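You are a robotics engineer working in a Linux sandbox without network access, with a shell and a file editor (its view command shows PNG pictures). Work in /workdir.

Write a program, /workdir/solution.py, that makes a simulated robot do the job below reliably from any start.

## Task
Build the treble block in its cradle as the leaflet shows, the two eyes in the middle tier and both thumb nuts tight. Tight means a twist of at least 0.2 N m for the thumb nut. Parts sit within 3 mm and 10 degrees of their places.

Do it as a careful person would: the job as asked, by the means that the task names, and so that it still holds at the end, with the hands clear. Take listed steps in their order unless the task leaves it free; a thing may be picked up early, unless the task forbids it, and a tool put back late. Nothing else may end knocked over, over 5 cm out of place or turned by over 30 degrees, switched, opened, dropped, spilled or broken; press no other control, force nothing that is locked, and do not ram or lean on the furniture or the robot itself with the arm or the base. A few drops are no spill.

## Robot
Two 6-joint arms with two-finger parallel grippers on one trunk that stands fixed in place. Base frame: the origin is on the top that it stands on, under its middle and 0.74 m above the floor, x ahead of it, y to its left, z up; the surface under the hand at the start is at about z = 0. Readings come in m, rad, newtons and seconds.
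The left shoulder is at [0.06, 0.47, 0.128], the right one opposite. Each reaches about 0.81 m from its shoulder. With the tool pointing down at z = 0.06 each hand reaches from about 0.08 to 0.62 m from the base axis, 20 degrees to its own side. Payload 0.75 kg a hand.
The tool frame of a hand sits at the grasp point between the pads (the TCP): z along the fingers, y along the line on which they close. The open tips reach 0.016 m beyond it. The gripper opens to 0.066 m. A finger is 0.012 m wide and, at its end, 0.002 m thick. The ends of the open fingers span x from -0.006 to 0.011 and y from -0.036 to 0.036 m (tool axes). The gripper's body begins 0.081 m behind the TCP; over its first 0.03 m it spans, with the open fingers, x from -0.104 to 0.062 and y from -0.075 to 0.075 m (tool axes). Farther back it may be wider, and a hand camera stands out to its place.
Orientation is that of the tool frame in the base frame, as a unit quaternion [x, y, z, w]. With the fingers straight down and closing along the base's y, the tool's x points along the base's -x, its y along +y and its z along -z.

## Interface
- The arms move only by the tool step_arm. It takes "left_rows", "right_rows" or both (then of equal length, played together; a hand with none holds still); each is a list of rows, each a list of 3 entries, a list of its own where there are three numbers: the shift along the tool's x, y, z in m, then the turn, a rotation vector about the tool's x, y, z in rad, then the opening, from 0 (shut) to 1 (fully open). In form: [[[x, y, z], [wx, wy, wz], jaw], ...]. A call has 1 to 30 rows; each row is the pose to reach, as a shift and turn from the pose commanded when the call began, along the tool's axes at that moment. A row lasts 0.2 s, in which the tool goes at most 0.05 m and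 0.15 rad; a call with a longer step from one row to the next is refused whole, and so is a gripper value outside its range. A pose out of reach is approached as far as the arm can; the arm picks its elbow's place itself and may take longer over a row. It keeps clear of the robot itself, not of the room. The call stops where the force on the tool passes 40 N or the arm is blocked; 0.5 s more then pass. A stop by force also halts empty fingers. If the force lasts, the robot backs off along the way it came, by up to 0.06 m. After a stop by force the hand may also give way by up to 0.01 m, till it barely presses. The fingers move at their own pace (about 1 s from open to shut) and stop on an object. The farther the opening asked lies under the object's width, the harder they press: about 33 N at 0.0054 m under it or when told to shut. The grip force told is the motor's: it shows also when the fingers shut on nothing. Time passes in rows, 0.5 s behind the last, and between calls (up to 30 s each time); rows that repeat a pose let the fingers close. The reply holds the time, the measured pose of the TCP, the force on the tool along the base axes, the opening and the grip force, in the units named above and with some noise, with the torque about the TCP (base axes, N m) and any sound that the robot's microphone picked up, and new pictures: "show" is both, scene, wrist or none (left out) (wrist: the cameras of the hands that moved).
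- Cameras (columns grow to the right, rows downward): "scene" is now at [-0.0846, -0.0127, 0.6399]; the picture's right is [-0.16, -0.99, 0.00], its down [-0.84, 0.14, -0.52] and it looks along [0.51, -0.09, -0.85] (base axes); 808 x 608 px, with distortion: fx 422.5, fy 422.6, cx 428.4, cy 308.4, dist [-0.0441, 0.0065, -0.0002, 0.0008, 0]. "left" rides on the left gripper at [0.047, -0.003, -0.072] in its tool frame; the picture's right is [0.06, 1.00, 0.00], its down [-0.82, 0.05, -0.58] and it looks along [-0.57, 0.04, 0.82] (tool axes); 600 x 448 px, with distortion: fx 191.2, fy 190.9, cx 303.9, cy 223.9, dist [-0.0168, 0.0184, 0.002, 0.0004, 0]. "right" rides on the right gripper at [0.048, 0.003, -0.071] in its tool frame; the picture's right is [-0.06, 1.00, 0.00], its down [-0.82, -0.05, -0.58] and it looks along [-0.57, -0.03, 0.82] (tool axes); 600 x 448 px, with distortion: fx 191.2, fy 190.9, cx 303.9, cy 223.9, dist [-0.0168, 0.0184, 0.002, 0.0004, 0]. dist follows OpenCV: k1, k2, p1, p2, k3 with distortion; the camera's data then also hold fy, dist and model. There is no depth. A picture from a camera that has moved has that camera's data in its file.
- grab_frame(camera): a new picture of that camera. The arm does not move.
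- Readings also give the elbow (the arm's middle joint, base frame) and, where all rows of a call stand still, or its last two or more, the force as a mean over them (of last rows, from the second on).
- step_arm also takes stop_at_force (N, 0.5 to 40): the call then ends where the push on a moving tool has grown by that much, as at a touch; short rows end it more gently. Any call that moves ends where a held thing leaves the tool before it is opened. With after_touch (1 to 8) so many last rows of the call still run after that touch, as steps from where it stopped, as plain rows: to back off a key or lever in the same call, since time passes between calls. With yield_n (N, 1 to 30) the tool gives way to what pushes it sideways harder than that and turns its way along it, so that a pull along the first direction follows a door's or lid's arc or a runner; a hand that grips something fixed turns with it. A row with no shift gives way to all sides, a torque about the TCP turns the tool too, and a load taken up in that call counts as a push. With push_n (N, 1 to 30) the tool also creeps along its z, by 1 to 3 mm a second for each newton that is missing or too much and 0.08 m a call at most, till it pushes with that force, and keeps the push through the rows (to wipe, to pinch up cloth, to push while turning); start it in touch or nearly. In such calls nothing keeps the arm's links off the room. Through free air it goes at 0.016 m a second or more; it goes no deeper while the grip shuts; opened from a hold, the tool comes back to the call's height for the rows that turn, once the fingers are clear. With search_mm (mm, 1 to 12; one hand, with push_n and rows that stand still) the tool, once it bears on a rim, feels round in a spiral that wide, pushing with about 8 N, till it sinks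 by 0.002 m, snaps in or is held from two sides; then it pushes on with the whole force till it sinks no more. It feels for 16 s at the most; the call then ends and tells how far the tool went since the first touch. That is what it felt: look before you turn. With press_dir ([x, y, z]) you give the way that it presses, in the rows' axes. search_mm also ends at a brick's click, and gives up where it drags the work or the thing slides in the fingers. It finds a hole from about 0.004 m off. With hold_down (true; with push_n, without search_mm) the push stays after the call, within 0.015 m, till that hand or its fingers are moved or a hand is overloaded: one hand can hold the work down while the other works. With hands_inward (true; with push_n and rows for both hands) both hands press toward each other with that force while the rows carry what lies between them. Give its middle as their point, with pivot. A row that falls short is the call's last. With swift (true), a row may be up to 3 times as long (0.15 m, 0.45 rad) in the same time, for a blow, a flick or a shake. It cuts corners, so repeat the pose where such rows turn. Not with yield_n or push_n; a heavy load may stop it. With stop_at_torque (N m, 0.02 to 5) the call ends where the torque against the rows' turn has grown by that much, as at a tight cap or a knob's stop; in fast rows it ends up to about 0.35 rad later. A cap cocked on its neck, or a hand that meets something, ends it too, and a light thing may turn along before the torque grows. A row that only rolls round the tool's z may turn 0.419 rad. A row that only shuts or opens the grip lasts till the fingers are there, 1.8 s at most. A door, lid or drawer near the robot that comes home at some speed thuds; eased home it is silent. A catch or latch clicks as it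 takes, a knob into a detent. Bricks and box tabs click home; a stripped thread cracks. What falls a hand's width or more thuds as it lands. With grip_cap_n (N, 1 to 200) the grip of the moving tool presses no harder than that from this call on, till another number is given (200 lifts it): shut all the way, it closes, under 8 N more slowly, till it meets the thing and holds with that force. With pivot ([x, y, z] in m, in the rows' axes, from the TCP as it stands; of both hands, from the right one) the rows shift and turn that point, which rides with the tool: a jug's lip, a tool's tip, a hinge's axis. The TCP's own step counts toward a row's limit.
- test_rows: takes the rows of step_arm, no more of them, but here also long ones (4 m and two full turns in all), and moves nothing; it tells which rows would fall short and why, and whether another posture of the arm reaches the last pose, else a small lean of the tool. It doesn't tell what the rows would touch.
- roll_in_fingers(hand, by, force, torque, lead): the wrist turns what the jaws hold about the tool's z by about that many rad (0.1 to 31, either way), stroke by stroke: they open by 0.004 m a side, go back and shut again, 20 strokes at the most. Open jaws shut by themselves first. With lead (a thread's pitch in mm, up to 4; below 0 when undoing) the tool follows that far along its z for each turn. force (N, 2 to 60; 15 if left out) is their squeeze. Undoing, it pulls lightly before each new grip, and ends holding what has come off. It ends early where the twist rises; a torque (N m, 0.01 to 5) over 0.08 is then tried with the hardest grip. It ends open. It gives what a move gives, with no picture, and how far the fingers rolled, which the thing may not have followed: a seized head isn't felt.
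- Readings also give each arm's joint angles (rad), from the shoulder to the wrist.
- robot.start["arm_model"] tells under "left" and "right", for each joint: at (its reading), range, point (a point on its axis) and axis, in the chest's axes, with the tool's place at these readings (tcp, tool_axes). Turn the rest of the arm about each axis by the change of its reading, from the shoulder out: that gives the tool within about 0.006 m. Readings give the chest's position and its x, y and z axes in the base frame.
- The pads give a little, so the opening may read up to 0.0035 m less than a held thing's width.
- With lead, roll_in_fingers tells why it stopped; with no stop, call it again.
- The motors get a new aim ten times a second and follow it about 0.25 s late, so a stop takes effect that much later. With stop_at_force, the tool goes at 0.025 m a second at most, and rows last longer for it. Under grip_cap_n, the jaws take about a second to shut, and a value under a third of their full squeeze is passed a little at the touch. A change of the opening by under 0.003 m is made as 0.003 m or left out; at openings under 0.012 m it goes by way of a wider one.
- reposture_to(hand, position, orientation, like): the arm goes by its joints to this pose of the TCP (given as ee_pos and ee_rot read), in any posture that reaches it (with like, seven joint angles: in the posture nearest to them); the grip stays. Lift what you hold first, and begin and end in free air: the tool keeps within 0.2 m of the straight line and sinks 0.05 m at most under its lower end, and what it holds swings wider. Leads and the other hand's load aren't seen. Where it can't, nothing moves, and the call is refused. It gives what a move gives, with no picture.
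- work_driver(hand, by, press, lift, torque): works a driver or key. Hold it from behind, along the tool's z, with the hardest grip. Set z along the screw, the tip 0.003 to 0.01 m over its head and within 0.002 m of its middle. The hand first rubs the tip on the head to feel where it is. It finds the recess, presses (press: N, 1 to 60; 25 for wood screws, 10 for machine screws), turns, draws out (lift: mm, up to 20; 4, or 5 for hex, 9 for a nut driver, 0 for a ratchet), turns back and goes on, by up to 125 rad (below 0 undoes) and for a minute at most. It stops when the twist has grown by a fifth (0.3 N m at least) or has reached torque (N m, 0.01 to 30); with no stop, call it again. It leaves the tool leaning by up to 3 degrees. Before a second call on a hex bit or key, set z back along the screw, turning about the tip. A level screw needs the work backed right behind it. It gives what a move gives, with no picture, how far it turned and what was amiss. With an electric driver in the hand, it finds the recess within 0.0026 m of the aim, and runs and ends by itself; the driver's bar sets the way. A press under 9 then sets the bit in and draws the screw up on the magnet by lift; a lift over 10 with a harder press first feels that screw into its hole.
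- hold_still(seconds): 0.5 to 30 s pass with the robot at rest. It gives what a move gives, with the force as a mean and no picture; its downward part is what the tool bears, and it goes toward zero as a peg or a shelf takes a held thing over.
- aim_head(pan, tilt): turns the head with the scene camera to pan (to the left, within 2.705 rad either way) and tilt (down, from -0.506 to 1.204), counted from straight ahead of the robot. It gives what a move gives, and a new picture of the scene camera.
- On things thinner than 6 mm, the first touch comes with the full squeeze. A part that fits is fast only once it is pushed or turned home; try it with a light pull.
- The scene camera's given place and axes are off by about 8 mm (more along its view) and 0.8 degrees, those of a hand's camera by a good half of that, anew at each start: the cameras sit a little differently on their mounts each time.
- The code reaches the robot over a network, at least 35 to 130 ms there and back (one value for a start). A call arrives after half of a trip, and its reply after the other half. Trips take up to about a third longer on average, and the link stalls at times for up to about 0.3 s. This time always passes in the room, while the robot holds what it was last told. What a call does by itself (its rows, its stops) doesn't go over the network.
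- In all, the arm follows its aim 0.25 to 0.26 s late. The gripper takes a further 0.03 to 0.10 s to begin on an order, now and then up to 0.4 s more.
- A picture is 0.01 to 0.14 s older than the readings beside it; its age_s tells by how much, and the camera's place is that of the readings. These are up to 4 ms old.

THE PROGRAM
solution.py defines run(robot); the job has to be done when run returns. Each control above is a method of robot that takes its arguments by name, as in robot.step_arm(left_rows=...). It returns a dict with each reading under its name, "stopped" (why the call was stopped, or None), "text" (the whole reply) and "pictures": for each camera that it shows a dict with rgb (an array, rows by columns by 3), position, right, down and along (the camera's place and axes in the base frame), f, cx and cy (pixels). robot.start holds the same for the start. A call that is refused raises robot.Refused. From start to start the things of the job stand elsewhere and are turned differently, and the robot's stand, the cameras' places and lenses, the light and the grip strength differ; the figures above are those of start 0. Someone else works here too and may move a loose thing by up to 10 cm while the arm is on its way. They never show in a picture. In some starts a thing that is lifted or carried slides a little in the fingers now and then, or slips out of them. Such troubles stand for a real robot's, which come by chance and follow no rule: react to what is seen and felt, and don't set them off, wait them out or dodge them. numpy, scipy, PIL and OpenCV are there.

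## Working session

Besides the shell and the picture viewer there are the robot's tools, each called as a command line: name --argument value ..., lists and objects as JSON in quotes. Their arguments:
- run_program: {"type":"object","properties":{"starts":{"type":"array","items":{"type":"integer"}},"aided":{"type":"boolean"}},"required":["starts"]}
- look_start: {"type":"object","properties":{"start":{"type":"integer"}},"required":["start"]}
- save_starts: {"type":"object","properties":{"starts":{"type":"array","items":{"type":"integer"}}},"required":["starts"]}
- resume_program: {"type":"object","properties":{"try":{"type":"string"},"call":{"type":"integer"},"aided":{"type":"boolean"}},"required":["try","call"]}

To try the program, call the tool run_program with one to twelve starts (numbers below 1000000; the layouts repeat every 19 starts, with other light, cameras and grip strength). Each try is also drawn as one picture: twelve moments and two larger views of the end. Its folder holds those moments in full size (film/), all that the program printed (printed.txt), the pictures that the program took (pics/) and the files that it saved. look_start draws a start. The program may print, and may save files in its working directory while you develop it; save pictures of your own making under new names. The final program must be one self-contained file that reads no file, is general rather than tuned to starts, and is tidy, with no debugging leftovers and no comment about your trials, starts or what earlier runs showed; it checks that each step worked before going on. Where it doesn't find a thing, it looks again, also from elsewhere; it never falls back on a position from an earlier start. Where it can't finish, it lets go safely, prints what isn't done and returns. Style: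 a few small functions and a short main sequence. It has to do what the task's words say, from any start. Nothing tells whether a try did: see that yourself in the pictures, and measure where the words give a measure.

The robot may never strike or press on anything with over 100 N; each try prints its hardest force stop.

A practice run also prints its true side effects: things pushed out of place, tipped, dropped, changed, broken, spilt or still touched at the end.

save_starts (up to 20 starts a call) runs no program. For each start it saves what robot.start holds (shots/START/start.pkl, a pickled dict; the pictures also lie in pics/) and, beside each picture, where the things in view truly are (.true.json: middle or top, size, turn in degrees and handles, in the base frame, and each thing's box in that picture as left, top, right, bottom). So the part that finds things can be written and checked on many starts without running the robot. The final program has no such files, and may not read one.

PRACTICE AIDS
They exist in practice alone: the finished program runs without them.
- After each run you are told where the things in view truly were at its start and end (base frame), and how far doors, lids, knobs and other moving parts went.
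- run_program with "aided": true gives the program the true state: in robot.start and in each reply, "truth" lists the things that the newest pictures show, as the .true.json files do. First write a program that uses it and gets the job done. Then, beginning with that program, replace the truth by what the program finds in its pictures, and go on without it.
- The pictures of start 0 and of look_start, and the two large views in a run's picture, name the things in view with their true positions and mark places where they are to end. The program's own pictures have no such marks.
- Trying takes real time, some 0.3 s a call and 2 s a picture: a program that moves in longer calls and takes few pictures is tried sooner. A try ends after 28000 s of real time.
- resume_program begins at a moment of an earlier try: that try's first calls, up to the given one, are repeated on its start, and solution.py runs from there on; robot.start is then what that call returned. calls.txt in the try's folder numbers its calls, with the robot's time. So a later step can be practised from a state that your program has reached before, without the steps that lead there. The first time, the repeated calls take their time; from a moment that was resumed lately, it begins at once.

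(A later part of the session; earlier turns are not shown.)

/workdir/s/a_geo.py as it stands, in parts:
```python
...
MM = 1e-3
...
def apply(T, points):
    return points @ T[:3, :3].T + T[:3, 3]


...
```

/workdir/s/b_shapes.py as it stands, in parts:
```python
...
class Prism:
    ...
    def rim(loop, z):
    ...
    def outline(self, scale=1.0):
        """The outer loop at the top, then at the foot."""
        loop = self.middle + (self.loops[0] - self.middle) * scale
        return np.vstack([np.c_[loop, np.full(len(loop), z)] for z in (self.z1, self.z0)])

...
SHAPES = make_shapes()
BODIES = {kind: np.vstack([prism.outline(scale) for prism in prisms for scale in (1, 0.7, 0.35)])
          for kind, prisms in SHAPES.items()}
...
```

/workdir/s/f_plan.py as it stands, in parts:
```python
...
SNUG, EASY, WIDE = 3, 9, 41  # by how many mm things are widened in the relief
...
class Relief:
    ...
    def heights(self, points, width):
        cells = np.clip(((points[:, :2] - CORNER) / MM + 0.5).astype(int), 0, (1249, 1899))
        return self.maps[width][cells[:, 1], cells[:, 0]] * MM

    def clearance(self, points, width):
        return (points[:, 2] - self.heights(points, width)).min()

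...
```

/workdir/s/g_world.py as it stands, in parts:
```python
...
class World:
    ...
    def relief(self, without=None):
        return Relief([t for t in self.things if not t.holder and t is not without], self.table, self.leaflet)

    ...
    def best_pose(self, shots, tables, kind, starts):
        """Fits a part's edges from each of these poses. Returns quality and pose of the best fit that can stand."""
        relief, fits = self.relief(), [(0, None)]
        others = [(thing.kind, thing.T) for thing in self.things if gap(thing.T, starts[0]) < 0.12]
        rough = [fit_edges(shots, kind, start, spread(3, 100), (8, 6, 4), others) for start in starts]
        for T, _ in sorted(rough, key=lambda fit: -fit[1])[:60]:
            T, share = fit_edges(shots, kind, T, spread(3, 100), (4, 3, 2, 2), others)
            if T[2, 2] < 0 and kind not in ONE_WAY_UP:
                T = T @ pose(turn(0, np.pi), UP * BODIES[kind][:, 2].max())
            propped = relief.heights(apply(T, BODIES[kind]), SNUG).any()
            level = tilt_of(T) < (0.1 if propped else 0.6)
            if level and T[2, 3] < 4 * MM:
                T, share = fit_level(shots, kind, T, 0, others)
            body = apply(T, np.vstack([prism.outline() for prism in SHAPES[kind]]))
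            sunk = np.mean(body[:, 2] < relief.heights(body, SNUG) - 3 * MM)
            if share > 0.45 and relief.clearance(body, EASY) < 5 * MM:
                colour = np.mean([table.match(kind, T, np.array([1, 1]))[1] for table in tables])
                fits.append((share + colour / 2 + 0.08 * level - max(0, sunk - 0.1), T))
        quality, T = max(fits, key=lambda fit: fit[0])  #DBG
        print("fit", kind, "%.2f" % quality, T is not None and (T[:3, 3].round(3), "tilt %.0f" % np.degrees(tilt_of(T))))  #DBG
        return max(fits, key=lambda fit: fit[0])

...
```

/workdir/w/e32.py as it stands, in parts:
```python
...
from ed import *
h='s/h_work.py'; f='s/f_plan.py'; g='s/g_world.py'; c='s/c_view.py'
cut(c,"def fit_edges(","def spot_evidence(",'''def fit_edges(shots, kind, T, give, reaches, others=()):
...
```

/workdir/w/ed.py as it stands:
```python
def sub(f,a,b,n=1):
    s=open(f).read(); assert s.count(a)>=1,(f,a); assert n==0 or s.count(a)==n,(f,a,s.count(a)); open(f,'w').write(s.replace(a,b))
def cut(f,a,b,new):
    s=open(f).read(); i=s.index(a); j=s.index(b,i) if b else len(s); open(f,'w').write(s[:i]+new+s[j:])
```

```bash
cd /workdir && cat s/e_arm.py s/f_plan.py
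```

```text
# ---------------------------------------------------------------- the arms

OPENING = 66 * MM
EASE_IN = np.array([1, 0.6, 0.35, 0.2, 0.1, 0.05, 0.02, 0, 0])


class Arm:
    """One arm. q is in the robot's readings; tool poses are true ones, through the calibration."""

    def __init__(self, robot, side):
        self.robot, self.side = robot, side
        self.signs = np.array([-1, 1, 1, -1, 1, -1]) if side == "left" else np.ones(6)
        self.offsets = Error(np.array([25, 25, 25, 45, 45, 45]) * 1e-3)
        self.flex = Error(np.array([0, 1.5, 2, 10, 10, 0]) * 1e-3)
        self.base = Error(spread(2, 3))
        self.local = Error(spread(0.5, 2.5))
        self.camera = Camera(side, self)
        self.errors = [self.offsets, self.flex, self.base, self.local, self.camera.error]
        self.jaw, self.load, self.pictured = OPENING, None, np.eye(4)
        self.way, self.trim, self.push = np.zeros(6), np.zeros((2, 6)), np.zeros(6)
        self.read(robot.start)
        self.take_aim()

    def read(self, reply):
        """The angles read coarsely; the places of the tool and the elbow sharpen them."""
        q = np.delete(reply[self.side + "_joint angles"], 2) * self.signs
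        T, axes, at = chain(q, self.side)
        slope = np.vstack([np.cross(axes, T[:3, 3] - at).T, np.cross(axes, at[2] - at).T * [1, 1, 0, 0, 0, 0]])
        miss = np.r_[reply[self.side + "_ee_pos"] - T[:3, 3], reply[self.side + "_elbow"] - at[2]]
        self.set_joints(q + np.linalg.solve(slope.T @ slope + 0.02 * np.eye(6), slope.T @ miss))
        self.width, self.reply = reply[self.side + "_gripper_width"], reply

    def set_joints(self, q):
        self.q, self.torques = q, weight_torques(q, self.side)

    def take_aim(self):
        """Rows count from the commanded pose, so make that a known one."""
        self.goal = self.q.copy()
        self.command = self.aim_for(self.q, np.zeros(6))
        T = forward(self.command, self.side)
        try:
            self.read(self.robot.reposture_to(hand=self.side, position=T[:3, 3].tolist(),
                                              orientation=Rotation.from_matrix(T[:3, :3]).as_quat().tolist()))
        except self.robot.Refused as why:
            print("refused", why)  #DBG
            self.command = self.q.copy()

    def true_joints(self, q=None):
        torques = self.torques if q is None else weight_torques(q, self.side)
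        return (self.q if q is None else q) + self.offsets.value + self.flex.value * torques

    def tool(self, q=None):
        return twist(self.base.value) @ forward(self.true_joints(q), self.side) @ twist(self.local.value)

    def joints_for(self, T):
        q = inverse(inv(twist(self.base.value)) @ T @ inv(twist(self.local.value)), self.side) - self.offsets.value
        return q - self.flex.value * weight_torques(q, self.side)

    def links(self):
        T, axes, at = chain(self.true_joints(), self.side)
        gear, base = np.vstack([np.cross(at, axes).T, axes.T]), twist(self.base.value)
        return [(self.offsets, base, gear), (self.flex, base, gear * self.torques), (self.base, base, np.eye(6)),
                (self.local, self.tool(), np.eye(6))]

    def aim_for(self, q, way, force=0.0):
        """The command that brings the joints to q against weight and friction, and presses straight down there."""
        torques = weight_torques(q, self.side, force)
        sag = torques * [0, 3.1, 1.8, 17, 7, 0] + [0, 3.7, 0, 0, 1.5, 0]
        friction = np.array([2.7, 9.5 + 1.45 * abs(torques[1]), 8, 2.5, 4, 4])
        trim = (self.trim[0] * (1 - way) + (self.trim[1] + self.push) * (1 + way)) / 2
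        return q + (way * friction - sag) * 1e-3 + trim

    def play(self, commands, show=False):
        """Sends joint commands as rows."""
        steps = [self.command]
        for q in commands:
            move = untwist(inv(forward(steps[-1], self.side)) @ forward(q, self.side))
            n = int(max(np.linalg.norm(move[:3]) / 0.046, np.linalg.norm(move[3:]) / 0.14)) + 1
            steps += list(np.linspace(steps[-1], q, n + 1)[1:])
        for first in range(1, len(steps), 30):
            back, part = inv(forward(self.command, self.side)), steps[first:first + 30]
            self.send([untwist(back @ forward(q, self.side)) for q in part], part[-1], show and first + 30 >= len(steps))

    def send(self, moves, command, show, **options):
        """One call of the robot. Raises Stopped if the arm is stopped or falls short."""
        options[self.side + "_rows"] = [[m[:3].tolist(), m[3:].tolist(), self.jaw / OPENING] for m in moves]
        self.read(self.robot.step_arm(**options, show="wrist" if show else "none"))
        self.command = command
        if self.reply["stopped"] or "short by" in self.reply["text"]:
            why = self.reply["stopped"] or "out of reach"
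            print("  STOP", why, [l for l in self.reply["text"].split("\n") if "short by" in l], self.reply[self.side + "_wrist_torque"], self.width)  #DBG
            self.take_aim()
            raise Stopped(f"the {self.side} arm was held up: {why}")

    def follow(self, path, show=False, learn=0.0, force=0.0):
        """Goes through these joint angles, a row to each."""
        commands, turning_point = [], self.goal.copy()
        for q in map(self.clear_of_base, path):
            moving = abs(q - turning_point) > 1e-3
            way = np.where(moving, np.sign(q - turning_point), self.way)
            if way[1] != self.way[1]:
                self.push = np.zeros(6)
                commands.append(self.aim_for(self.goal, way))
            turning_point = np.where(moving | (way * (q - turning_point) > 0), q, turning_point)
            self.way, self.goal = way, q
            commands.append(self.aim_for(q, way, force * min(1, (len(commands) + 1) / 4)))
        self.play(commands, show)
        self.trim[(self.way > 0).astype(int), range(6)] += learn * np.clip(self.goal - self.q, -0.01, 0.01)

    def clear_of_base(self, q):
        """The robot keeps the fingers farther from the arm's base a little above the table than on it."""
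        T = forward(q, self.side)
        out = (T[:3, 3] - shoulder(self.side)) * [1, 1, 0]
        short = np.interp(T[2, 3], [0.016, 0.032, 0.095, 0.125], [0.118, 0.138, 0.138, 0.11]) / np.linalg.norm(out) - 1
        return inverse(shifted(T, out * short), self.side) if short > 0 else q

    def line(self, T, show=False, step=8 * MM):
        """Goes straight to T, slowing down at the end."""
        start = self.tool(self.goal)
        move = untwist(inv(start) @ T)
        n = int(np.linalg.norm(move[:3]) / step) + 2
        shares = np.r_[np.arange(1, n) / n, 1 - 0.4 / n, 1, 1]
        self.follow([self.joints_for(start @ twist(move * share)) for share in shares], show)

    def come_down(self, T, height, show=False, learn=0.5):
        """Comes down on T from above and a little aside, which leaves every joint's friction on a known side."""
        aside = np.cross(UP, T[:3, 3] - shoulder(self.side)) * 0.2 * height
        above = np.array([self.joints_for(shifted(T, UP * height * share + aside * share ** 2)) for share in EASE_IN])
        above[:, 1] = np.minimum(above[:, 1], above[-1, 1] - height * EASE_IN)
        self.follow([*np.linspace(self.goal, above[0], 4)[1:], *above], show, learn)

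    def wiggle(self, radius, show=False):
        """Circles round the goal with the waist and the wrist alone, which leaves the push as it is."""
        angle = np.linspace(0, 6 * np.pi, 25)
        swing = np.zeros((len(angle), 6))
        swing[:, [0, 4, 5]] = np.c_[np.cos(angle) / 0.45, np.sin(angle) / HAND, np.sin(1.5 * angle) / 0.08]
        self.follow([*(self.goal + swing * radius * np.sin(angle / 6)[:, None]), self.goal, self.goal], show)

    def roll(self, angle, step, show=False, **options):
        """Waits for the fingers, then turns the last joint alone to this angle, by rows of one step."""
        by = angle - self.command[5]
        turns = [*np.linspace(0, by, int(abs(by) / step) + 2), by]
        self.way[5], self.goal = np.sign(by), np.r_[self.goal[:5], angle]
        self.send(np.outer(turns, np.eye(6)[5]), np.r_[self.command[:5], angle], show, **options)

    def by_shoulder(self, depth):
        return np.eye(6)[1] * depth / gap(self.tool(), pose(p=shoulder(self.side)))

    def sink(self, depth):
        """Waits for the fingers, then goes down by the shoulder alone."""
        self.way[1] = 1
        self.follow(np.linspace(self.goal, self.goal + self.by_shoulder(depth), int(depth / (2 * MM)) + 2))

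    def bear_down(self, depth):
        """Makes up for the shoulder's friction, which has left the hand this much too high."""
        self.push += self.by_shoulder(depth) * (self.way[1] > 0)
        self.sink(0)

    def is_borne(self):
        """Whether something pushes the tool up by more than the joints' friction does."""
        return self.reply[self.side + "_contact_force"][2] > 11

    def set_jaw(self, width, show=False):
        self.jaw = float(np.clip(width, 0, OPENING))
        self.play([self.command] * 3, show)

    def cloud(self):
        """Points on the hand and on what it holds, in the tool's frame."""
        points = HAND_POINTS + HAND_SPREAD * max(self.width, self.jaw)
        if self.load is None:
            return points
        return np.vstack([points] + [apply(self.load.T, prism.rims[:, :3]) for prism in SHAPES[self.load.kind]])

    def travel(self, q, relief, show=False):
        """Goes to the joint angles q on an arch that clears the relief."""
        n = int(max(abs(q - self.goal) @ [0.6, 0.6, 0.4, 0.2, 0.2, 0] / 0.03, abs(q - self.goal).max() / 0.1)) + 2
        path, cloud = np.linspace(self.goal, q, n + 1), self.cloud()[::3]
        lift = np.zeros(n + 1)
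        for k in range(n + 1):
            while lift[k] < 0.3 and not relief.passes(apply(self.tool(self.raised(path[k], lift[k])), cloud)):
                lift[k] += 0.008
        lift = np.minimum(np.maximum.accumulate(lift), np.maximum.accumulate(lift[::-1])[::-1])
        lift = np.max([lift, np.r_[lift[1:], 0], np.r_[0, lift[:-1]]], 0)
        lift = np.max([height - 0.02 * abs(np.arange(n + 1) - k) for k, height in enumerate(lift)], 0)
        rise = [self.raised(self.goal, h) for h in np.arange(0.02, lift[0], 0.02)]
        sink = [self.raised(q, h) for h in np.arange(0.02, lift[-1], 0.02)[::-1]]
        self.follow([*rise, *map(self.raised, path, lift), *sink, q, q, q], show)

    def rise(self, height, show=False):
        self.follow([self.raised(self.goal, h) for h in [*np.arange(0.012, height, 0.012), height, height]], show)

    def raised(self, q, lift):
        """The joint angles for the same pose higher up, drawn in where that is out of reach."""
        T = shifted(forward(q, self.side), UP * lift)
        wrist = T[:3, 3] - T[:3, 2] * HAND - shoulder(self.side)
        reach = max(0.598, np.linalg.norm(wrist - UP * lift))
        inward = min(0, np.sqrt(max(reach ** 2 - wrist[2] ** 2, 0.01)) / np.hypot(*wrist[:2]) - 1)
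        higher = inverse(shifted(T, wrist * [inward, inward, 0]), self.side)
        higher[5] += np.round((q[5] - higher[5]) / (2 * np.pi)) * 2 * np.pi
        return np.clip(higher, np.minimum(LOWEST, q), np.maximum(HIGHEST, q))


# ---------------------------------------------------------------- room to move

SNUG, EASY, WIDE = 3, 9, 41  # by how many mm things are widened in the relief
CORNER = np.array([-0.25, -0.95])


class Relief:
    """How high everything stands, on a grid of 1 mm."""

    def __init__(self, things, table=TABLE, leaflet=None):
        height = np.zeros((1900, 1250), np.uint8)
        x, y = (CORNER[k] + np.arange(n) * MM for k, n in enumerate(height.shape[::-1]))
        height[(y < table[0, 1] - 0.06) | (y > table[1, 1] + 0.06)] = 100
        height[:, x > table[1, 0] + 0.01] = 255
        if leaflet is not None:
            rows = (y > leaflet[0, 1] - 0.004) & (y < leaflet[1, 1] + 0.004)
            height[rows] = np.maximum(height[rows], np.clip((x - leaflet[0, 0] + 0.008) * 1700, 0, 255))
        blocks = [(circle(0.06), 0.255)] + [(circle(0.109, *shoulder(side)[:2]), 0.17) for side in SIDES]
        for thing in things:
            for points in (apply(thing.T, prism.outline()) for prism in SHAPES[thing.kind]):
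                hull = cv2.convexHull(points[:, :2].astype(np.float32))[:, 0]
                blocks.append((hull if tilt_of(thing.T) > 0.1 else points[:len(points) // 2, :2], points[:, 2].max()))
        for outline, top in sorted(blocks, key=lambda block: block[1]):
            cells = np.round((outline - CORNER) / MM).astype(np.int32)
            cv2.fillPoly(height, [cells], min(255, int(top / MM + 0.7)))
        self.maps = {n: cv2.dilate(height, cv2.getStructuringElement(cv2.MORPH_ELLIPSE if n < 20 else 0, (n, n)))
                     for n in (SNUG, EASY, WIDE)}

    def heights(self, points, width):
        cells = np.clip(((points[:, :2] - CORNER) / MM + 0.5).astype(int), 0, (1249, 1899))
        return self.maps[width][cells[:, 1], cells[:, 0]] * MM

    def clearance(self, points, width):
        return (points[:, 2] - self.heights(points, width)).min()

    def meets(self, eye, spot):
        """Where the line of sight to a spot on the table comes close over the relief."""
        ray = np.linspace(eye, spot, 200)
        return ray[np.argmax(ray[:, 2] <= self.heights(ray, SNUG) + SIGHT_LEVEL + 1e-6)]

    def rests(self, points):
        """By how much these points would rise to lie on the table, on what is under most of them, or on all."""
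        heights = self.heights(points, SNUG)
        rises = np.array([0, np.median(heights), (heights - points[:, 2]).max() + points[:, 2].min()])
        return rises[np.unique(np.round(rises / 0.008), return_index=True)[1]] - points[:, 2].min()

    def passes(self, points):
        """Whether the points are well clear, also of a low part that has been moved unseen."""
        return self.clearance(points, WIDE) > 0.012 and points[:, 2].min() > 0.024


# ---------------------------------------------------------------- choosing grips

PLAY, SHORT_OF_FLOOR, FARTHEST_DROP, HOVER = 4 * MM, 1.5 * MM, 15 * MM, 40 * MM
FALLEN, STOPOVER = 0.8, 2.0  # the tilt from which a part counts as fallen over; the cost of laying one down
TIPS = np.array([[-3.5, 0, 16], [8.5, 0, 16]]) * MM


class Grip:
    """A way to hold a part: the tool's pose in the part's frame, and the width between the pads."""

    def __init__(self, width, lean, x=0, yaw=0, z=0, cost=0.0, pinch=(2.5, 0, 10)):
        R = turn(2, yaw) @ turn(1, -np.radians(lean)) @ DOWN
        at = (np.array([x, 0, 0]) - R @ pinch) * MM
        self.tool = pose(R, (at[0], at[1], z * MM + SHORT_OF_FLOOR - (TIPS @ R[2]).min()))
        self.width, self.cost = width * MM, cost + ((lean + 5) / 22) ** 2
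        self.opening, self.is_straight = min(OPENING, self.width + 2 * PLAY), lean == 0
        self.cloud = HAND_POINTS + HAND_SPREAD * self.opening


def make_grips():
    leans, ends, sides = range(-35, 26, 10), (0, np.pi), (np.pi / 2, -np.pi / 2)
    plate = [Grip(58, lean, x, cost=abs(x) / 10) for lean in leans for x in (0, 12, -12)]
    corners = [Grip(53.6, lean, -9, yaw, cost=2) for lean in leans for yaw in ends]
    return {
        "bolted cheek": [Grip(12, lean, 0, yaw, 70) for lean in leans for yaw in np.radians(range(-90, 90, 30))],
        "partition": plate, "strapped cheek": plate, "large eye": corners,
        "wooden spacer": corners + [Grip(28, lean, 3, yaw) for lean in leans for yaw in sides],
        "small eye": corners + [Grip(53.4, lean, 15.7, yaw) for lean in leans for yaw in sides],
        "bush": [Grip(19.4, lean) for lean in leans], "sheave": [Grip(51.7, lean) for lean in leans],
        "nut": [Grip(25.2, lean, z=2.5, pinch=(0, 0, 10)) for lean in (-35, -25, -15, 0, 15, 25)],
    }


GRIPS = make_grips()
PEEKS = [Grip(58, lean, 10, z=50) for lean in (-45, -25, -5, 15)]


class Seat:
    """Where a part is to go, counted from the thing that takes it, and the heights at which it has to thread on."""

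    def __init__(self, T, base=None, rims=(0.0,)):
        self.T, self.base, self.rims = T, base, rims

    def place(self, height=0.0):
        return (self.base.T if self.base else np.eye(4)) @ shifted(self.T, UP * height)

    def turned(self, yaw):
        return Seat(self.T @ flat(yaw=yaw), self.base, self.rims)


class Way:
    """The easiest way for an arm to come down on a part at T with a grip, of the turns that look alike."""

    def __init__(self, arm, grip, alike, T, relief, rise, may_drop=0.0):
        self.arm, self.grip, self.cost = arm, grip, np.inf
        if gap(T, pose(p=shoulder(arm.side))) > 0.74:
            return
        for yaw in np.arange(alike) * 2 * np.pi / alike:
            tool = T @ flat(yaw=yaw) @ grip.tool
            low, high = (inverse(shifted(tool, UP * h), arm.side) - arm.offsets.value for h in (0, rise))
            room = min(room_to_limits(low), room_to_limits(high))
            if room < 0.02 or abs(high - low).max() > 1:
                continue
            stretch = max(0, 1 - high[2]) / 0.12  # near full stretch the shoulder's friction spoils a descent
            cost = 0.15 / (room + 0.03) + stretch ** 2 + 0.5 * low[3] ** 2 + 0.05 * low[5] ** 2
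            if cost < self.cost:
                hand = apply(tool, grip.cloud)
                drop, brush = (max(0, -relief.clearance(hand, width)) for width in (SNUG, EASY))
                cost += drop / 0.004 + min(brush / 0.006, 3)
                if drop <= may_drop and cost < self.cost:
                    self.cost, self.yaw, self.drop, self.tool = cost, yaw, drop, shifted(tool, UP * drop)


def cheapest(ways, count):
    return sorted((way for way in ways if way.cost < np.inf), key=lambda way: way.cost + way.grip.cost)[:count]


def free_spots(relief, kind, givers, takers):
    """Bare places on the table, those that suit both arms first."""
    radius = max(np.linalg.norm(prism.loops[0], axis=1).max() for prism in SHAPES[kind])
    spots = np.mgrid[0.13:0.56:0.015, -0.42:0.43:0.015].reshape(2, -1).T
    spots = np.array([s for s in spots if not relief.heights(s + circle(min(radius, 0.03) - 0.005), WIDE).any()])
    strain = sum((np.hypot(*(spots - shoulder(ways[0].arm.side)[:2]).T) - 0.38) ** 4 for ways in (givers, takers))
    chosen = []
    for spot in spots[np.argsort(strain)]:
        if all(np.hypot(*(spot - other)) > 0.025 for other in chosen):
            chosen.append(spot)
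    return chosen[:16]


def plan_stopover(relief, kind, givers, takers):
    """Where one hand can lay a part down so that it can be taken anew: cost, way to take, way to put, seat."""
    best, alike = (np.inf,), LOOKS_ALIKE[kind]
    outline = np.vstack([prism.rims[::4, :3] for prism in SHAPES[kind]])
    for spot in free_spots(relief, kind, givers, takers):
        for yaw in np.arange(0, 2 * np.pi / alike, np.pi / 6):
            T = flat(*spot, yaw)
            if not relief.heights(apply(T, outline), EASY).any():
                onward = min(Way(w.arm, w.grip, alike, T, relief, HOVER).cost + w.cost + w.grip.cost for w in takers)
                for take in givers if onward < best[0] else ():
                    put = Way(take.arm, take.grip, alike, T, relief, HOVER)
                    cost = take.cost + take.grip.cost + put.cost + onward
                    best = min(best, (cost, take, put, Seat(T)), key=lambda plan: plan[0])
    return best


def plan_righting(world, thing):
    """How to take a part that has fallen over, and where the tool lets it go, rolled back so far that it drops upright."""
    kind, relief, best = thing.kind, world.relief(without=thing), (np.inf,)
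    body, yaw = apply(thing.T, BODIES[kind]), np.arctan2(*thing.T[1::-1, 2])
    across = body @ turn(2, yaw)[:, 1]
    middle = sum(body[abs(across - end) < 0.3 * MM].mean(0) for end in (across.min(), across.max())) / 2
    bed = flat(*middle[:2], yaw, max(body[:, 2].min(), middle[2] - 0.01))
    for arm, lean, about, roll in itertools.product(world.arms, (-35, -5, 40), (0, np.pi), np.radians((-75, 0, 75))):
        grip = Grip(np.ptp(across) / MM, lean, yaw=about)
        grip.tool = inv(thing.T) @ bed @ grip.tool
        take, rolled = Way(arm, grip, 1, thing.T, relief, HOVER, 3 * MM), pose(turn(1, roll)) @ inv(bed) @ thing.T
        take.thing, tilt = thing, tilt_of(rolled)
        lowest = apply(rolled, BODIES[kind])[:, 2].min(), apply(rolled @ grip.tool, grip.cloud)[:, 2].min() - MM
        if take.cost < np.inf and grip.width < OPENING - PLAY and lowest[0] - lowest[1] < 5 * MM:
            cost = take.cost + 8 * (tilt if kind in ONE_WAY_UP else min(tilt, np.pi - tilt))
            for spot, heading in itertools.product(free_spots(relief, kind, [take], [take]), np.arange(8) * np.pi / 4):
                T = flat(*spot, heading, -min(lowest)) @ rolled
                put = Way(arm, grip, 1, T, relief, HOVER)
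                best = min(best, (cost + put.cost, take, T @ grip.tool), key=lambda plan: plan[0])
    if best[0] == np.inf:
        raise Failure(f"no way was found to set the {kind} upright")
    print("plan righting", kind, "%.1f" % best[0], best[1].arm.side, "w %.0f tilt %.0f -> %.0f" % (best[1].grip.width / MM, np.degrees(tilt_of(thing.T)), np.degrees(tilt_of(best[2] @ inv(best[1].grip.tool)))), "take %.1f" % best[1].cost)  #DBG
    return best[1:]


def plan_move(world, things, seat, failed):
    """The next move that brings one of these like things nearer the seat: way to take, way to put, seat."""
    kind, relief, takes, puts = things[0].kind, world.relief(), [], {}
    rise = seat.rims[0] + 0.016
    for arm in world.arms:
        for grip in GRIPS[kind]:
            if kind != "nut" or grip.is_straight:
                puts[arm, grip] = Way(arm, grip, LOOKS_ALIKE[kind], seat.place(), relief, rise, FARTHEST_DROP)
    for thing in things:
        around = world.relief(without=thing)
        for arm in world.arms:
            for grip in GRIPS[kind]:
                spare = SHAPES[kind][0].z1 - apply(grip.tool, TIPS)[:, 2].min() - 4 * MM
                takes.append(Way(arm, grip, LOOKS_ALIKE[kind], thing.T, around, HOVER, max(0, spare)))
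                takes[-1].thing = thing
                takes[-1].cost += 1.5 * sum(way.arm is arm and way.grip is grip for way in failed if way)
    direct = [(take.cost + take.grip.cost + puts[take.arm, take.grip].cost, take, puts[take.arm, take.grip], seat)
              for take in takes if (take.arm, take.grip) in puts]
    best = min(direct, key=lambda plan: plan[0], default=(np.inf,))
    givers, takers = cheapest(takes, 5), cheapest(puts.values(), 3)
    if givers and takers and best[0] > STOPOVER + 1 + sum(w.cost + w.grip.cost for w in (givers[0], takers[0])):
        cost, *stopover = plan_stopover(relief, kind, givers, takers)
        best = min(best, (cost + STOPOVER, *stopover), key=lambda plan: plan[0])
    if best[0] == np.inf:
        raise Failure(f"no way was found to bring a {kind} to its place")
    print("plan", kind, "%.1f" % best[0], best[1].arm.side, "direct" if best[3] is seat else "stopover", "w %.0f lean %.0f drop %.0f" % (best[1].grip.width / MM, np.degrees(np.arcsin(-best[1].grip.tool[2, 0])), best[2].drop / MM), "take %.1f put %.1f" % (best[1].cost, best[2].cost), best[1].thing.T[:2, 3].round(2))  #DBG
    return best[1:]
```

```bash
cd /workdir && python3 - <<'E'
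import sys; sys.path.insert(0,'w')
from ed import *
sub('s/g_world.py','''            body = apply(T, np.vstack([prism.outline() for prism in SHAPES[kind]]))
            sunk = np.mean(body[:, 2] < relief.heights(body, SNUG) - 3 * MM)
            if share > 0.45 and relief.clearance(body, EASY) < 5 * MM:
''','''            rim = apply(T, np.vstack([prism.outline() for prism in SHAPES[kind]]))
            sunk = np.mean(rim[:, 2] < relief.heights(rim, SNUG) - 3 * MM)
            if share > 0.45 and relief.clearance(apply(T, BODIES[kind]), EASY) < 5 * MM:
''')
E
./mk; (python3 w/t36.py 030 14 8 8,17; python3 w/t36.py 033_start35 3 38,39 38,39,40) 2>&1 | tail -20 & (python3 w/t36.py 033_start47 3 28,29 33,34) 2>&1 | tail; wait
```

```text
 blobs 9 [[0.34, -0.01, 0.093], [0.343, -0.057, 0.095]]
 blobs 4 [[0.349, -0.043, 0.032], [0.338, -0.023, 0.065]]
fit bush 0.54 (array([ 0.346, -0.018,  0.026]), 'tilt 8')
 time 0.4 6.1 [ -1.6  -3.4   1.7 -33.2 131.2  -0. ]
 blobs 8 [[0.339, -0.01, 0.093]]
 blobs 4 [[0.338, -0.022, 0.07], [0.35, -0.043, 0.031]]
fit bush 0.62 (array([ 0.343, -0.005,  0.032]), 'tilt 90')
 time 0.3 6.2 [   11.2    -0.8     7.8  1656.3   876.9 -1686.4]
 blobs 2 [[0.393, -0.018, 0.115]]
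fit sheave 1.08 (array([ 0.388, -0.015,  0.092]), 'tilt 4')
 time 0.4 1.9 [  1.   -0.4  13.9  52.2 -55.9  -4.5]
 blobs 2 [[0.393, -0.018, 0.115]]
 blobs 2 [[0.377, -0.039, 0.085]]
fit sheave 1.14 (array([ 0.388, -0.015,  0.092]), 'tilt 5')
 time 0.6 4.1 [  1.5  -0.5  13.8  38.6 -83.1 -10. ]
 blobs 6 [[0.395, -0.077, 0.085], [0.425, -0.081, 0.019], [0.391, -0.031, 0.091], [0.403, -0.104, 0.031]]
 blobs 6 [[0.388, -0.065, 0.089]]
fit bush 1.17 (array([ 0.392, -0.071,  0.022]), 'tilt 3')
 time 0.3 5.9 [-0.4  0.7 -2.5 35.1 39.2  1.3]
 blobs 6 [[0.395, -0.077, 0.085], [0.425, -0.081, 0.019], [0.391, -0.031, 0.091], [0.403, -0.104, 0.031]]
 blobs 6 [[0.388, -0.065, 0.089]]
 blobs 3 [[0.391, -0.031, 0.079], [0.386, -0.076, 0.065]]
fit bush 1.10 (array([ 0.392, -0.072,  0.022]), 'tilt 3')
 time 0.3 11.4 [  1.    0.7  -2.3  26.6 -49.2   0.9]
```

```bash
cd /workdir && cat w/log2.py && cat w/t20.py
```

```text
# ---- dev wrapper
import pickle as _pk, io as _io, time as _tm
np.set_printoptions(precision=3, suppress=True, linewidth=170)
class Logged:
    def __init__(s, robot):
        s._r=robot; s.start=robot.start; s.Refused=robot.Refused; s.log=[('start',{},s._strip(robot.start),None)]; s.base=0; s.t0=_tm.time()
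    def _strip(s,r):
        r=dict(r)
        r['pictures']={c:{k:(cv2.imencode('.png',v,[cv2.IMWRITE_PNG_COMPRESSION,1])[1] if k=='rgb' else v) for k,v in p.items()} for c,p in r.get('pictures',{}).items()}
        return r
    def __getattr__(s,name):
        f=getattr(s._r,name)
        def call(**kw):
            if _tm.time()-s.t0>LIMIT: raise KeyError('dev time limit')
            r=f(**kw); s.log.append((name,kw,s._strip(r),None)); return r
        return call
CLASSES={k:v for k,v in globals().items() if isinstance(v,type)}
LOOKS=[]; STATES={}; DETAIL=[]
def _debug(w,arm,shares):
    cam=arm.camera.place()
    LOOKS.append((len(w.robot.log)-1 if hasattr(w.robot,'log') else 0,arm.side,cam,[(t.kind,t.place(),shares.get(t),bool(t.holder),t.built) for t in w.things],cv2.imencode('.png',arm.view.free)[1],arm.tool()))
World.debug=_debug
class _P(_pk.Pickler):
    def persistent_id(s,o):
        if isinstance(o,Logged): return 'robot'
        if isinstance(o,View): return 'none'
        if isinstance(o,dict) and 'pictures' in o: return 'reply'
        if isinstance(o,type) and CLASSES.get(o.__name__) is o: return o.__name__
class _U(_pk.Unpickler):
    def persistent_load(s,n): return {'robot':ROBOT,'none':None,'reply':ROBOT.start}[n] if n in('robot','none','reply') else CLASSES[n]
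_fit=fit_part; _steps=steps; _print=print
def print(*a):
    line=' '.join(map(str,a)); DETAIL.append(f'[{ROBOT.base+len(ROBOT.log)-1} L{len(LOOKS)-1}] {line}')
    if not line.startswith(('  ','plan','left [','right [','table','poor')): _print(DETAIL[-1])
def fit_part(world,*step):
    f=_io.BytesIO(); _P(f).dump(world); k=_steps().index(step); STATES[k]=(ROBOT.base+len(ROBOT.log)-1,f.getvalue()); print('  STEP',k,step[0])
    CUR[0]=k
    return _fit(world,*step)
LIMIT=5400; CUR=[0]; FAULTS={}; FAULT_X=.36; _carry=carry
def carry(world,arm,seat):
    f=FAULTS.pop(CUR[0],None) if world.one('cradle').T[0,3]<FAULT_X else None
    if not f: return _carry(world,arm,seat)
    arm.line(shifted(arm.tool(arm.goal),UP*.03)); rel=world.relief()
    above=seat.place(seat.rims[0]+.02)@inv(arm.load.T); T=arm.tool(arm.goal+f[0]*(arm.joints_for(above)-arm.goal)); T[2,3]=max(T[2,3],f[2])
    c=[T@pose(turn(ax,s*np.radians(f[1]))) for ax in(1,0) for s in(1,-1)]; T=max(c,key=lambda T:min(room_to_limits(arm.joints_for(T)),.3))
    while not rel.passes(apply(T,arm.cloud())): T=shifted(T,UP*.005)
    arm.travel(arm.joints_for(T),rel); print('PRACTICE DROP',arm.load.kind,arm.load.place()[:3,3].round(3)); arm.set_jaw(OPENING); arm.set_jaw(0)
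    raise Stopped('practice drop')
_run=run
def run(robot):
    global ROBOT,World,steps
    ROBOT=Logged(robot); t=_tm.time()
    if robot.start['t']>0:
        ROBOT.base,blob=RESUME; w=_U(_io.BytesIO(blob)).load(); w.survey=lambda:None; World=lambda r:w; steps=lambda:_steps()[RESUME_STEP:]
        for a in w.arms: a.read(robot.start); a.push=np.zeros(6)
        type(w).survey=lambda s:None; del w.survey
    try: _run(ROBOT)
    except (Trouble,KeyError) as e: print('TROUBLE',repr(e))
    finally:
        _pk.dump(ROBOT.log,open('log.pkl','wb')); _pk.dump(LOOKS,open('looks.pkl','wb')); _pk.dump(STATES,open('states.pkl','wb'))
        open('detail.txt','w').write('\n'.join(DETAIL)+'\n'); _print('real %.0f cpu %.0f'%(_tm.time()-t,_tm.process_time()))
from dev import *
import io,contextlib
SC=pickle.load(open('w/scenecams.pkl','rb'))
class A:
    def __init__(s,side): s.side=side; s.offsets=Error(np.ones(6))
def layout(k):
    s=pickle.load(open(f'shots/{k}/start.pkl','rb')); v=View(s['pictures']['scene']); cam=SC[k][0]
    tr=json.load(open(f'shots/{k}/pics/000_scene.true.json')); tr=truth(tr if isinstance(tr,list) else tr['things'])
    F=TableMap(v,cam).things(STOCK)
    tr+=[f[:2] for f in F if f[0]=='cradle'][:1]
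    tr+=[f[:2] for f in F if f[0]=='nut' and min(gap(f[1],t[1]) for t in tr)>.02 and f[1][0,3]<.6 and abs(f[1][1,3])<.55][:2]
    return tr
import os
if not os.path.exists('w/layouts.pkl'):
    L={k:layout(k) for k in range(19)}
    for run,d,cam in pickle.load(open('w/over.pkl','rb'))[:12]:
        k=int(run[-2:])-19; view=View.__new__(View); view.__dict__=d
        B,l=TableMap(view,cam).furniture(); view.cover(apply(inv(cam),l),3)
        S=[(kk,*fit_on_table(view,cam,kk,T)) for kk,T,sc in TableMap(view,cam,B).things(STOCK)]
        S=[s for s in S if s[2]>.37]
        lg=loadlog(run); T={}
        for n,kw,rep,_ in lg:
            for t in rep.get('truth',[]) or []: T[(t['name'],round(t['centre'][0],2),round(t['centre'][1],2))]=t
        tr=[t for t in truth(list(T.values())) if t[0]!='nut']
        sh=np.median([min((P[:3,3]-s[1][:3,3] for kk,P in tr),key=np.linalg.norm) for s in S],0)
        ex=[(s[0],shifted(s[1],sh)) for s in S if s[0] in('cradle','nut')]
        L[k]=tr+[e for e in ex if e[0]=='cradle' or min(gap(e[1],t[1]) for t in tr)>.02]
    pickle.dump(L,open('w/layouts.pkl','wb'))
L=pickle.load(open('w/layouts.pkl','rb'))
for k in map(int,sys.argv[1:]):
    w=World.__new__(World); w.arms=[A(s) for s in SIDES]; w.things=[Thing(*t) for t in L[k]]
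    if not w.loose('cradle'): print(k,'no cradle'); continue
    c=w.one('cradle'); c.built=True; x,y=c.T[:2,3]; w.table=np.array([[0,y-.62],[x+.38,y+.62]]); w.leaflet=np.array([[x+.2+b,y+s,z] for b,z in((0,0),(.155,.26)) for s in(-.21,.21)])
    out=[]; t0=time.time()
    for kind,side,z in steps():
        if not w.loose(kind): out.append(kind[:5]+':none'); continue
        seat=seat_for(w,kind,side,z)
        for n in range(4):
            try:
                with contextlib.redirect_stdout(io.StringIO()) as f: take,put,to=plan_move(w,[take.thing] if n else w.loose(kind),seat,[])
            except Failure as e:
                out.append(kind[:5]+':FAIL'); t=w.loose(kind)[0]; t.T=seat.place(); t.built=True; break
            p=f.getvalue().split(); i=p.index('w')
            out.append(f"{kind[:5]}{'' if to is seat else '*'}:{take.arm.side[0]}{p[i-3]}/w{p[i+1]}/{p[i+3]}"+(f'/d{p[i+5]}' if p[i+5]!='0' else ''))
            take.thing.T=to.place()
            if to is seat: take.thing.built=True; break
    print(k,c.T[:2,3],'%.0fs'%(time.time()-t0),' '.join(out),flush=True)
```

```bash
cd /workdir && (python3 w/t20.py 0 1 2 3 4 5 6 7 8 9 > /tmp/p1.txt 2>&1 & python3 w/t20.py 10 11 12 13 14 15 16 17 18 > /tmp/p2.txt 2>&1; wait); cat /tmp/p1.txt /tmp/p2.txt | cut -c1-700; ./mk
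```

```text
0 [ 0.39  -0.069] 6s bolte:r1.9/w12/-25 woode:l3.3/w28/-35 woode*:l5.6/w28/-5 woode:r3.1/w54/-15 bush:r2.7/w19/-35 sheav:r0.7/w52/5 parti:r0.9/w58/5 small*:l5.4/w53/15 small:r1.9/w53/-25 large*:l7.2/w54/-5 large:r2.7/w54/-5 bush:r0.7/w19/5 sheav:r0.6/w52/-5 parti*:l23.1/w58/25 parti:r0.8/w58/5 woode:l3.4/w28/-35 woode*:l3.3/w28/-5 woode:r0.6/w28/-5 bush:r0.8/w19/5 sheav:r2.7/w52/-35 strap:r0.8/w58/5 nut:r15.9/w25/-0 nut:r0.5/w25/-0
1 [0.391 0.13 ] 10s bolte:l0.5/w12/-5 woode:l3.0/w54/-15 woode:l3.2/w54/-5/d1 bush:l3.1/w19/-5/d6 sheav:l0.7/w52/-5 parti:l1.6/w58/-15 small:l1.3/w53/-15 large:l2.8/w54/-5 bush*:r3.1/w19/-5 bush:l0.5/w19/-5 sheav:l2.0/w52/-25 parti*:r3.2/w58/-5 parti:l0.6/w58/-5 woode:l0.7/w28/-5 woode*:l3.5/w28/-15 woode:l0.8/w28/5 bush*:r3.7/w19/-15 bush:l0.6/w19/-5 sheav*:r4.5/w52/-25 sheav:l0.6/w52/-5 strap:l0.6/w58/-5 nut*:r3.0/w25/-0 nut:l0.5/w25/-0 nut*:r4.7/w25/-25 nut:l0.7/w25/-0
2 [0.39 0.03] 3s bolte:l1.1/w12/-15 woode:l2.8/w28/-35 woode:l3.1/w28/-35 bush:l3.2/w19/-35 sheav:l2.7/w52/5 parti:r2.2/w58/-25 small:l1.2/w53/-5 large:l8.0/w54/15/d1 bush:r1.7/w19/-25 sheav:r1.7/w52/-25 parti:r2.4/w58/-25 woode:l0.8/w28/5 woode:l3.2/w28/-35 bush:r2.3/w19/-25 sheav:r2.2/w52/-25 strap:l1.4/w58/-15 nut*:r3.2/w25/-0 nut:l0.7/w25/-0 nut:r15.6/w25/-0
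3 [ 0.39  -0.021] 4s bolte:l1.9/w12/-25 woode:l2.9/w28/-35 woode:r3.0/w54/-15 bush:r2.8/w19/-35 sheav:r4.2/w52/-15/d8 parti:r1.8/w58/-15 small:l1.0/w53/-15 large:l6.1/w54/-35/d2 bush:r1.1/w19/-15 sheav:r1.0/w52/-15 parti:l8.6/w58/25 woode:r3.9/w54/-25 woode*:l4.3/w28/-25 woode:r0.8/w28/5 bush:r1.2/w19/-15 sheav:r1.1/w52/-15 strap:l2.3/w58/-25 nut*:r18.7/w25/-0 nut:l16.2/w25/-0 nut:r1.3/w25/-0
4 [0.34  0.079] 4s bolte:l0.5/w12/-5 woode:l2.9/w28/-35 woode:l2.8/w28/-35 bush:l2.8/w19/-35 sheav:l0.5/w52/-5 parti:l0.5/w58/-5 small:l1.0/w53/-15 large:l3.7/w54/5 bush:l1.1/w19/5 sheav:r2.9/w52/-25 parti:r2.7/w58/-35 woode:l0.6/w28/-5 woode:l1.1/w28/-15 bush:r3.0/w19/-25 sheav:r3.1/w52/-25 strap:l0.5/w58/-5 nut*:r3.0/w25/-0 nut:l0.5/w25/-0 nut*:r3.6/w25/-0 nut:l1.0/w25/-0
5 [ 0.389 -0.021] 5s bolte:l2.1/w12/-25 woode:l2.9/w28/-35 woode:r3.3/w28/-35 bush:l3.0/w19/-35 sheav:r4.2/w52/-15/d8 parti:r1.0/w58/-15 small:l1.1/w53/-15 large*:l7.5/w54/-5 large:r2.9/w54/-5 bush:r1.2/w19/-15 sheav:r1.0/w52/-15 parti:r1.2/w58/-15 woode:l1.2/w28/-15 woode*:l3.2/w28/-5 woode:r0.8/w28/5 bush:r1.2/w19/-15 sheav:r1.2/w52/-15 strap:l22.5/w58/25 nut*:r18.8/w25/-0 nut:l16.2/w25/-0 nut:r1.4/w25/-0
6 [ 0.388 -0.069] 4s bolte:l3.1/w12/-35 woode:l3.2/w28/-35 woode*:l5.5/w28/-5 woode:r3.0/w54/-15 bush:r2.7/w19/-35 sheav:r0.6/w52/-5 parti:r0.8/w58/-5 small:l3.0/w53/-35 large:r2.7/w54/-5 bush:r0.7/w19/-5 sheav:r0.7/w52/5 parti:r0.8/w58/5 woode:l3.2/w28/-35 woode*:l3.1/w28/-5 woode:r0.6/w28/-5 bush:r0.7/w19/5 sheav:l3.3/w52/-35 strap:l3.1/w58/-35 nut:r16.1/w25/-0 nut:r0.6/w25/-0
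7 [ 0.391 -0.022] 3s bolte:l1.8/w12/-25 woode:l2.8/w28/-35 woode:r3.2/w54/5/d1 bush:r2.8/w19/-35 sheav:r4.2/w52/-15/d8 parti:r1.0/w58/-15 small:l1.0/w53/-15 large*:l7.3/w54/-5 large:r2.9/w54/5 bush:r1.0/w19/-15 sheav:r1.2/w52/-15 parti:r1.5/w58/15 woode:l1.6/w28/-15 woode:l5.4/w54/-35 bush:r1.0/w19/-15 sheav:r1.3/w52/-15 strap:l1.9/w58/-25 nut:l16.0/w25/-0 nut:r1.4/w25/-0
8 [0.392 0.031] 4s bolte:l1.0/w12/-15 woode:l3.1/w54/-15 woode:l4.5/w28/-35 bush:l3.1/w19/-35 sheav*:r5.3/w52/-5 sheav:l2.8/w52/5 parti:l1.1/w58/-15 small:l1.2/w53/-15 large:l3.6/w54/-25 bush:r2.2/w19/-25 sheav:r1.8/w52/-25 parti:r2.5/w58/-25 woode:l1.7/w28/15 woode:l3.8/w54/-25 bush:r2.1/w19/-25 sheav:r1.8/w52/-25 strap:l1.2/w58/-15 nut*:r3.2/w25/-0 nut:l0.7/w25/-0 nut:r14.9/w25/-0
9 [ 0.341 -0.019] 4s bolte:l1.2/w12/-15 woode:l2.7/w28/-35 woode:r3.1/w54/5/d1 bush:r2.7/w19/-35 sheav:r0.7/w52/5 parti:r1.0/w58/-5 small:l1.3/w53/5 large:l4.3/w54/-25 bush:r0.8/w19/5 sheav:r0.8/w52/-5 parti:r1.1/w58/-5 woode:l1.0/w28/5 woode*:l7.3/w54/-35 woode:r0.6/w28/-5 bush:r1.3/w19/-15 sheav:r0.9/w52/-5 strap:l1.8/w58/15 nut*:r4.3/w25/-0 nut:l1.8/w25/-0 nut:r0.6/w25/-0
10 [0.337 0.079] 7s bolte:l0.5/w12/-5 woode:l2.8/w28/-35 woode:r3.0/w28/-35 bush*:r5.4/w19/-5 bush:l3.0/w19/-5/d6 sheav*:r3.0/w52/-5 sheav:l0.6/w52/-5 parti:l1.7/w58/-15 small:l0.8/w53/-15 large:l2.9/w54/-5 bush:r2.9/w19/-25 sheav:l1.5/w52/15 parti:r3.2/w58/-35 woode:l0.6/w28/-5 woode*:l4.3/w28/-25 woode:l0.8/w28/5 bush:r3.0/w19/25 sheav:r2.7/w52/-25 strap:l0.5/w58/-5 nut*:r3.0/w25/-0 nut:l0.5/w25/-0 nut*:r3.5/w25/-0 nut:l0.9/w25/-0
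11 [ 0.338 -0.017] 4s bolte:l1.1/w12/-15 woode:l2.8/w28/-35 woode:r3.3/w28/-35 bush:r2.7/w19/-35 sheav:r0.7/w52/5 parti:r1.1/w58/-5 small:l0.9/w53/-15 large:l4.3/w54/-25 bush:r0.7/w19/5 sheav:r1.0/w52/5 parti:r1.1/w58/-5 woode:l0.7/w28/-5 woode*:l3.3/w28/-5 woode:r0.6/w28/-5 bush:r0.9/w19/-5 sheav:l1.2/w52/-15 strap:l2.5/w58/25 nut*:r3.9/w25/-0 nut:l1.4/w25/-0 nut:r0.6/w25/-0
12 [0.289 0.03 ] 2s bolte:l0.4/w12/-5 woode:l2.8/w28/-35 woode:l3.7/w54/5/d1 bush:r2.8/w19/-35 sheav:r2.7/w52/5 parti:l0.8/w58/-5 small:l1.6/w53/-25 large:l2.9/w54/5 bush:l0.7/w19/-5 sheav:r1.3/w52/-15 parti:r1.3/w58/-15 woode:l0.5/w28/-5 woode:l2.8/w28/-15 bush:r1.2/w19/-15 sheav:r1.3/w52/-15 strap:l0.7/w58/-5 nut:l0.5/w25/-0 nut:r0.5/w25/-0
13 [ 0.389 -0.07 ] 4s bolte:l3.1/w12/-35 woode:r3.2/w28/-35 woode:r3.2/w28/-35 bush:r1.9/w19/-25 sheav:r0.7/w52/-5 parti:r0.8/w58/5 small:l2.9/w53/-35 large*:l7.1/w54/-5 large:r2.6/w54/-5 bush:r0.6/w19/-5 sheav:r0.8/w52/5 parti:r0.8/w58/5 woode:l4.3/w54/-25 woode*:l3.5/w28/5 woode:r0.7/w28/-5 bush:r0.8/w19/-5 sheav:l3.4/w52/-35 strap:l3.1/w58/-35 nut:r16.1/w25/-0 nut:r0.5/w25/-0
14 [ 0.389 -0.12 ] 7s bolte:r1.5/w12/15 woode:r3.3/w28/-35 woode:r4.7/w54/-15 bush:r2.8/w19/-35 sheav:r0.7/w52/5 parti:r0.5/w58/-5 small*:l3.8/w53/-5 small:r1.3/w53/-15 large*:l7.3/w54/-5 large:r2.6/w54/-5 bush:r0.5/w19/-5 sheav:r0.5/w52/-5 parti:r0.7/w58/-5 woode*:l3.2/w28/-5 woode:r0.8/w28/5 woode*:l4.0/w28/-15 woode:r0.5/w28/-5 bush:r2.7/w19/-35 sheav:r0.6/w52/-5 strap*:l8.3/w58/-35 strap:r0.7/w58/-5 nut:r0.7/w25/-0 nut:r0.6/w25/-0
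15 [0.389 0.03 ] 4s bolte:l1.2/w12/-15 woode:l2.8/w28/-35 woode:l3.3/w28/-35 bush:r3.6/w19/-35 sheav:l2.7/w52/5 parti:r2.1/w58/-25 small:l1.2/w53/-5 large*:l9.6/w54/-25 large:r3.6/w54/-15 bush:r1.7/w19/-25 sheav:r1.7/w52/-25 parti:r2.3/w58/-25 woode:l0.7/w28/-5 woode:l3.8/w54/-25 bush:l2.5/w19/-15 sheav:r2.1/w52/-25 strap:l19.0/w58/25 nut*:r3.2/w25/-0 nut:l0.7/w25/-0 nut:r15.3/w25/-0
16 [ 0.389 -0.07 ] 5s bolte:l3.1/w12/-35 woode:l3.2/w28/-35 woode:r3.1/w54/5/d1 bush:r1.9/w19/-25 sheav:r0.7/w52/-5 parti:r0.8/w58/5 small:l3.0/w53/-35 large*:l7.2/w54/-5 large:r2.6/w54/-5 bush:r1.0/w19/-5 sheav:r0.7/w52/-5 parti:r1.1/w58/-5 woode:l4.2/w54/-25 woode*:l11.0/w54/-25 woode:r0.6/w28/-5 bush:r2.0/w19/-25 sheav:r0.8/w52/-5 strap:r0.8/w58/5 nut:r19.7/w25/-0 nut*:r3.6/w25/-15 nut:r0.5/w25/-0
17 [ 0.34  -0.069] 4s bolte:l2.0/w12/-25 woode:l2.9/w28/-35 woode:r3.0/w28/-35 bush:r2.8/w19/-35 sheav:r0.5/w52/-5 parti:r0.5/w58/-5 small:r3.3/w53/25 large:l6.0/w54/-35/d2 bush:r0.6/w19/-5 sheav:r0.5/w52/-5 parti:r0.8/w58/5 woode:r1.4/w28/-15 woode*:l5.3/w28/5 woode:r0.5/w28/-5 bush:r1.2/w19/-15 sheav:r0.5/w52/-5 strap:l2.8/w58/-25 nut:r3.0/w25/-0 nut*:r5.0/w25/-35 nut:r0.5/w25/-0
18 [ 0.389 -0.07 ] 5s bolte:l3.2/w12/-35 woode:r3.2/w28/-35 woode*:l5.6/w28/-5 woode:r3.0/w54/-15 bush:r1.9/w19/-25 sheav:r0.6/w52/-5 parti:r0.8/w58/5 small:l2.8/w53/-35 large*:l7.1/w54/-5 large:r2.6/w54/-5 bush:r0.6/w19/-5 sheav:r0.7/w52/-5 parti:r7.2/w58/-35 woode:l3.6/w28/-35 woode*:l3.4/w28/5 woode:r0.5/w28/-5 bush:r0.7/w19/-5 sheav:r0.7/w52/-5 strap:l3.6/w58/-35 nut:r16.1/w25/-0 nut:none
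```

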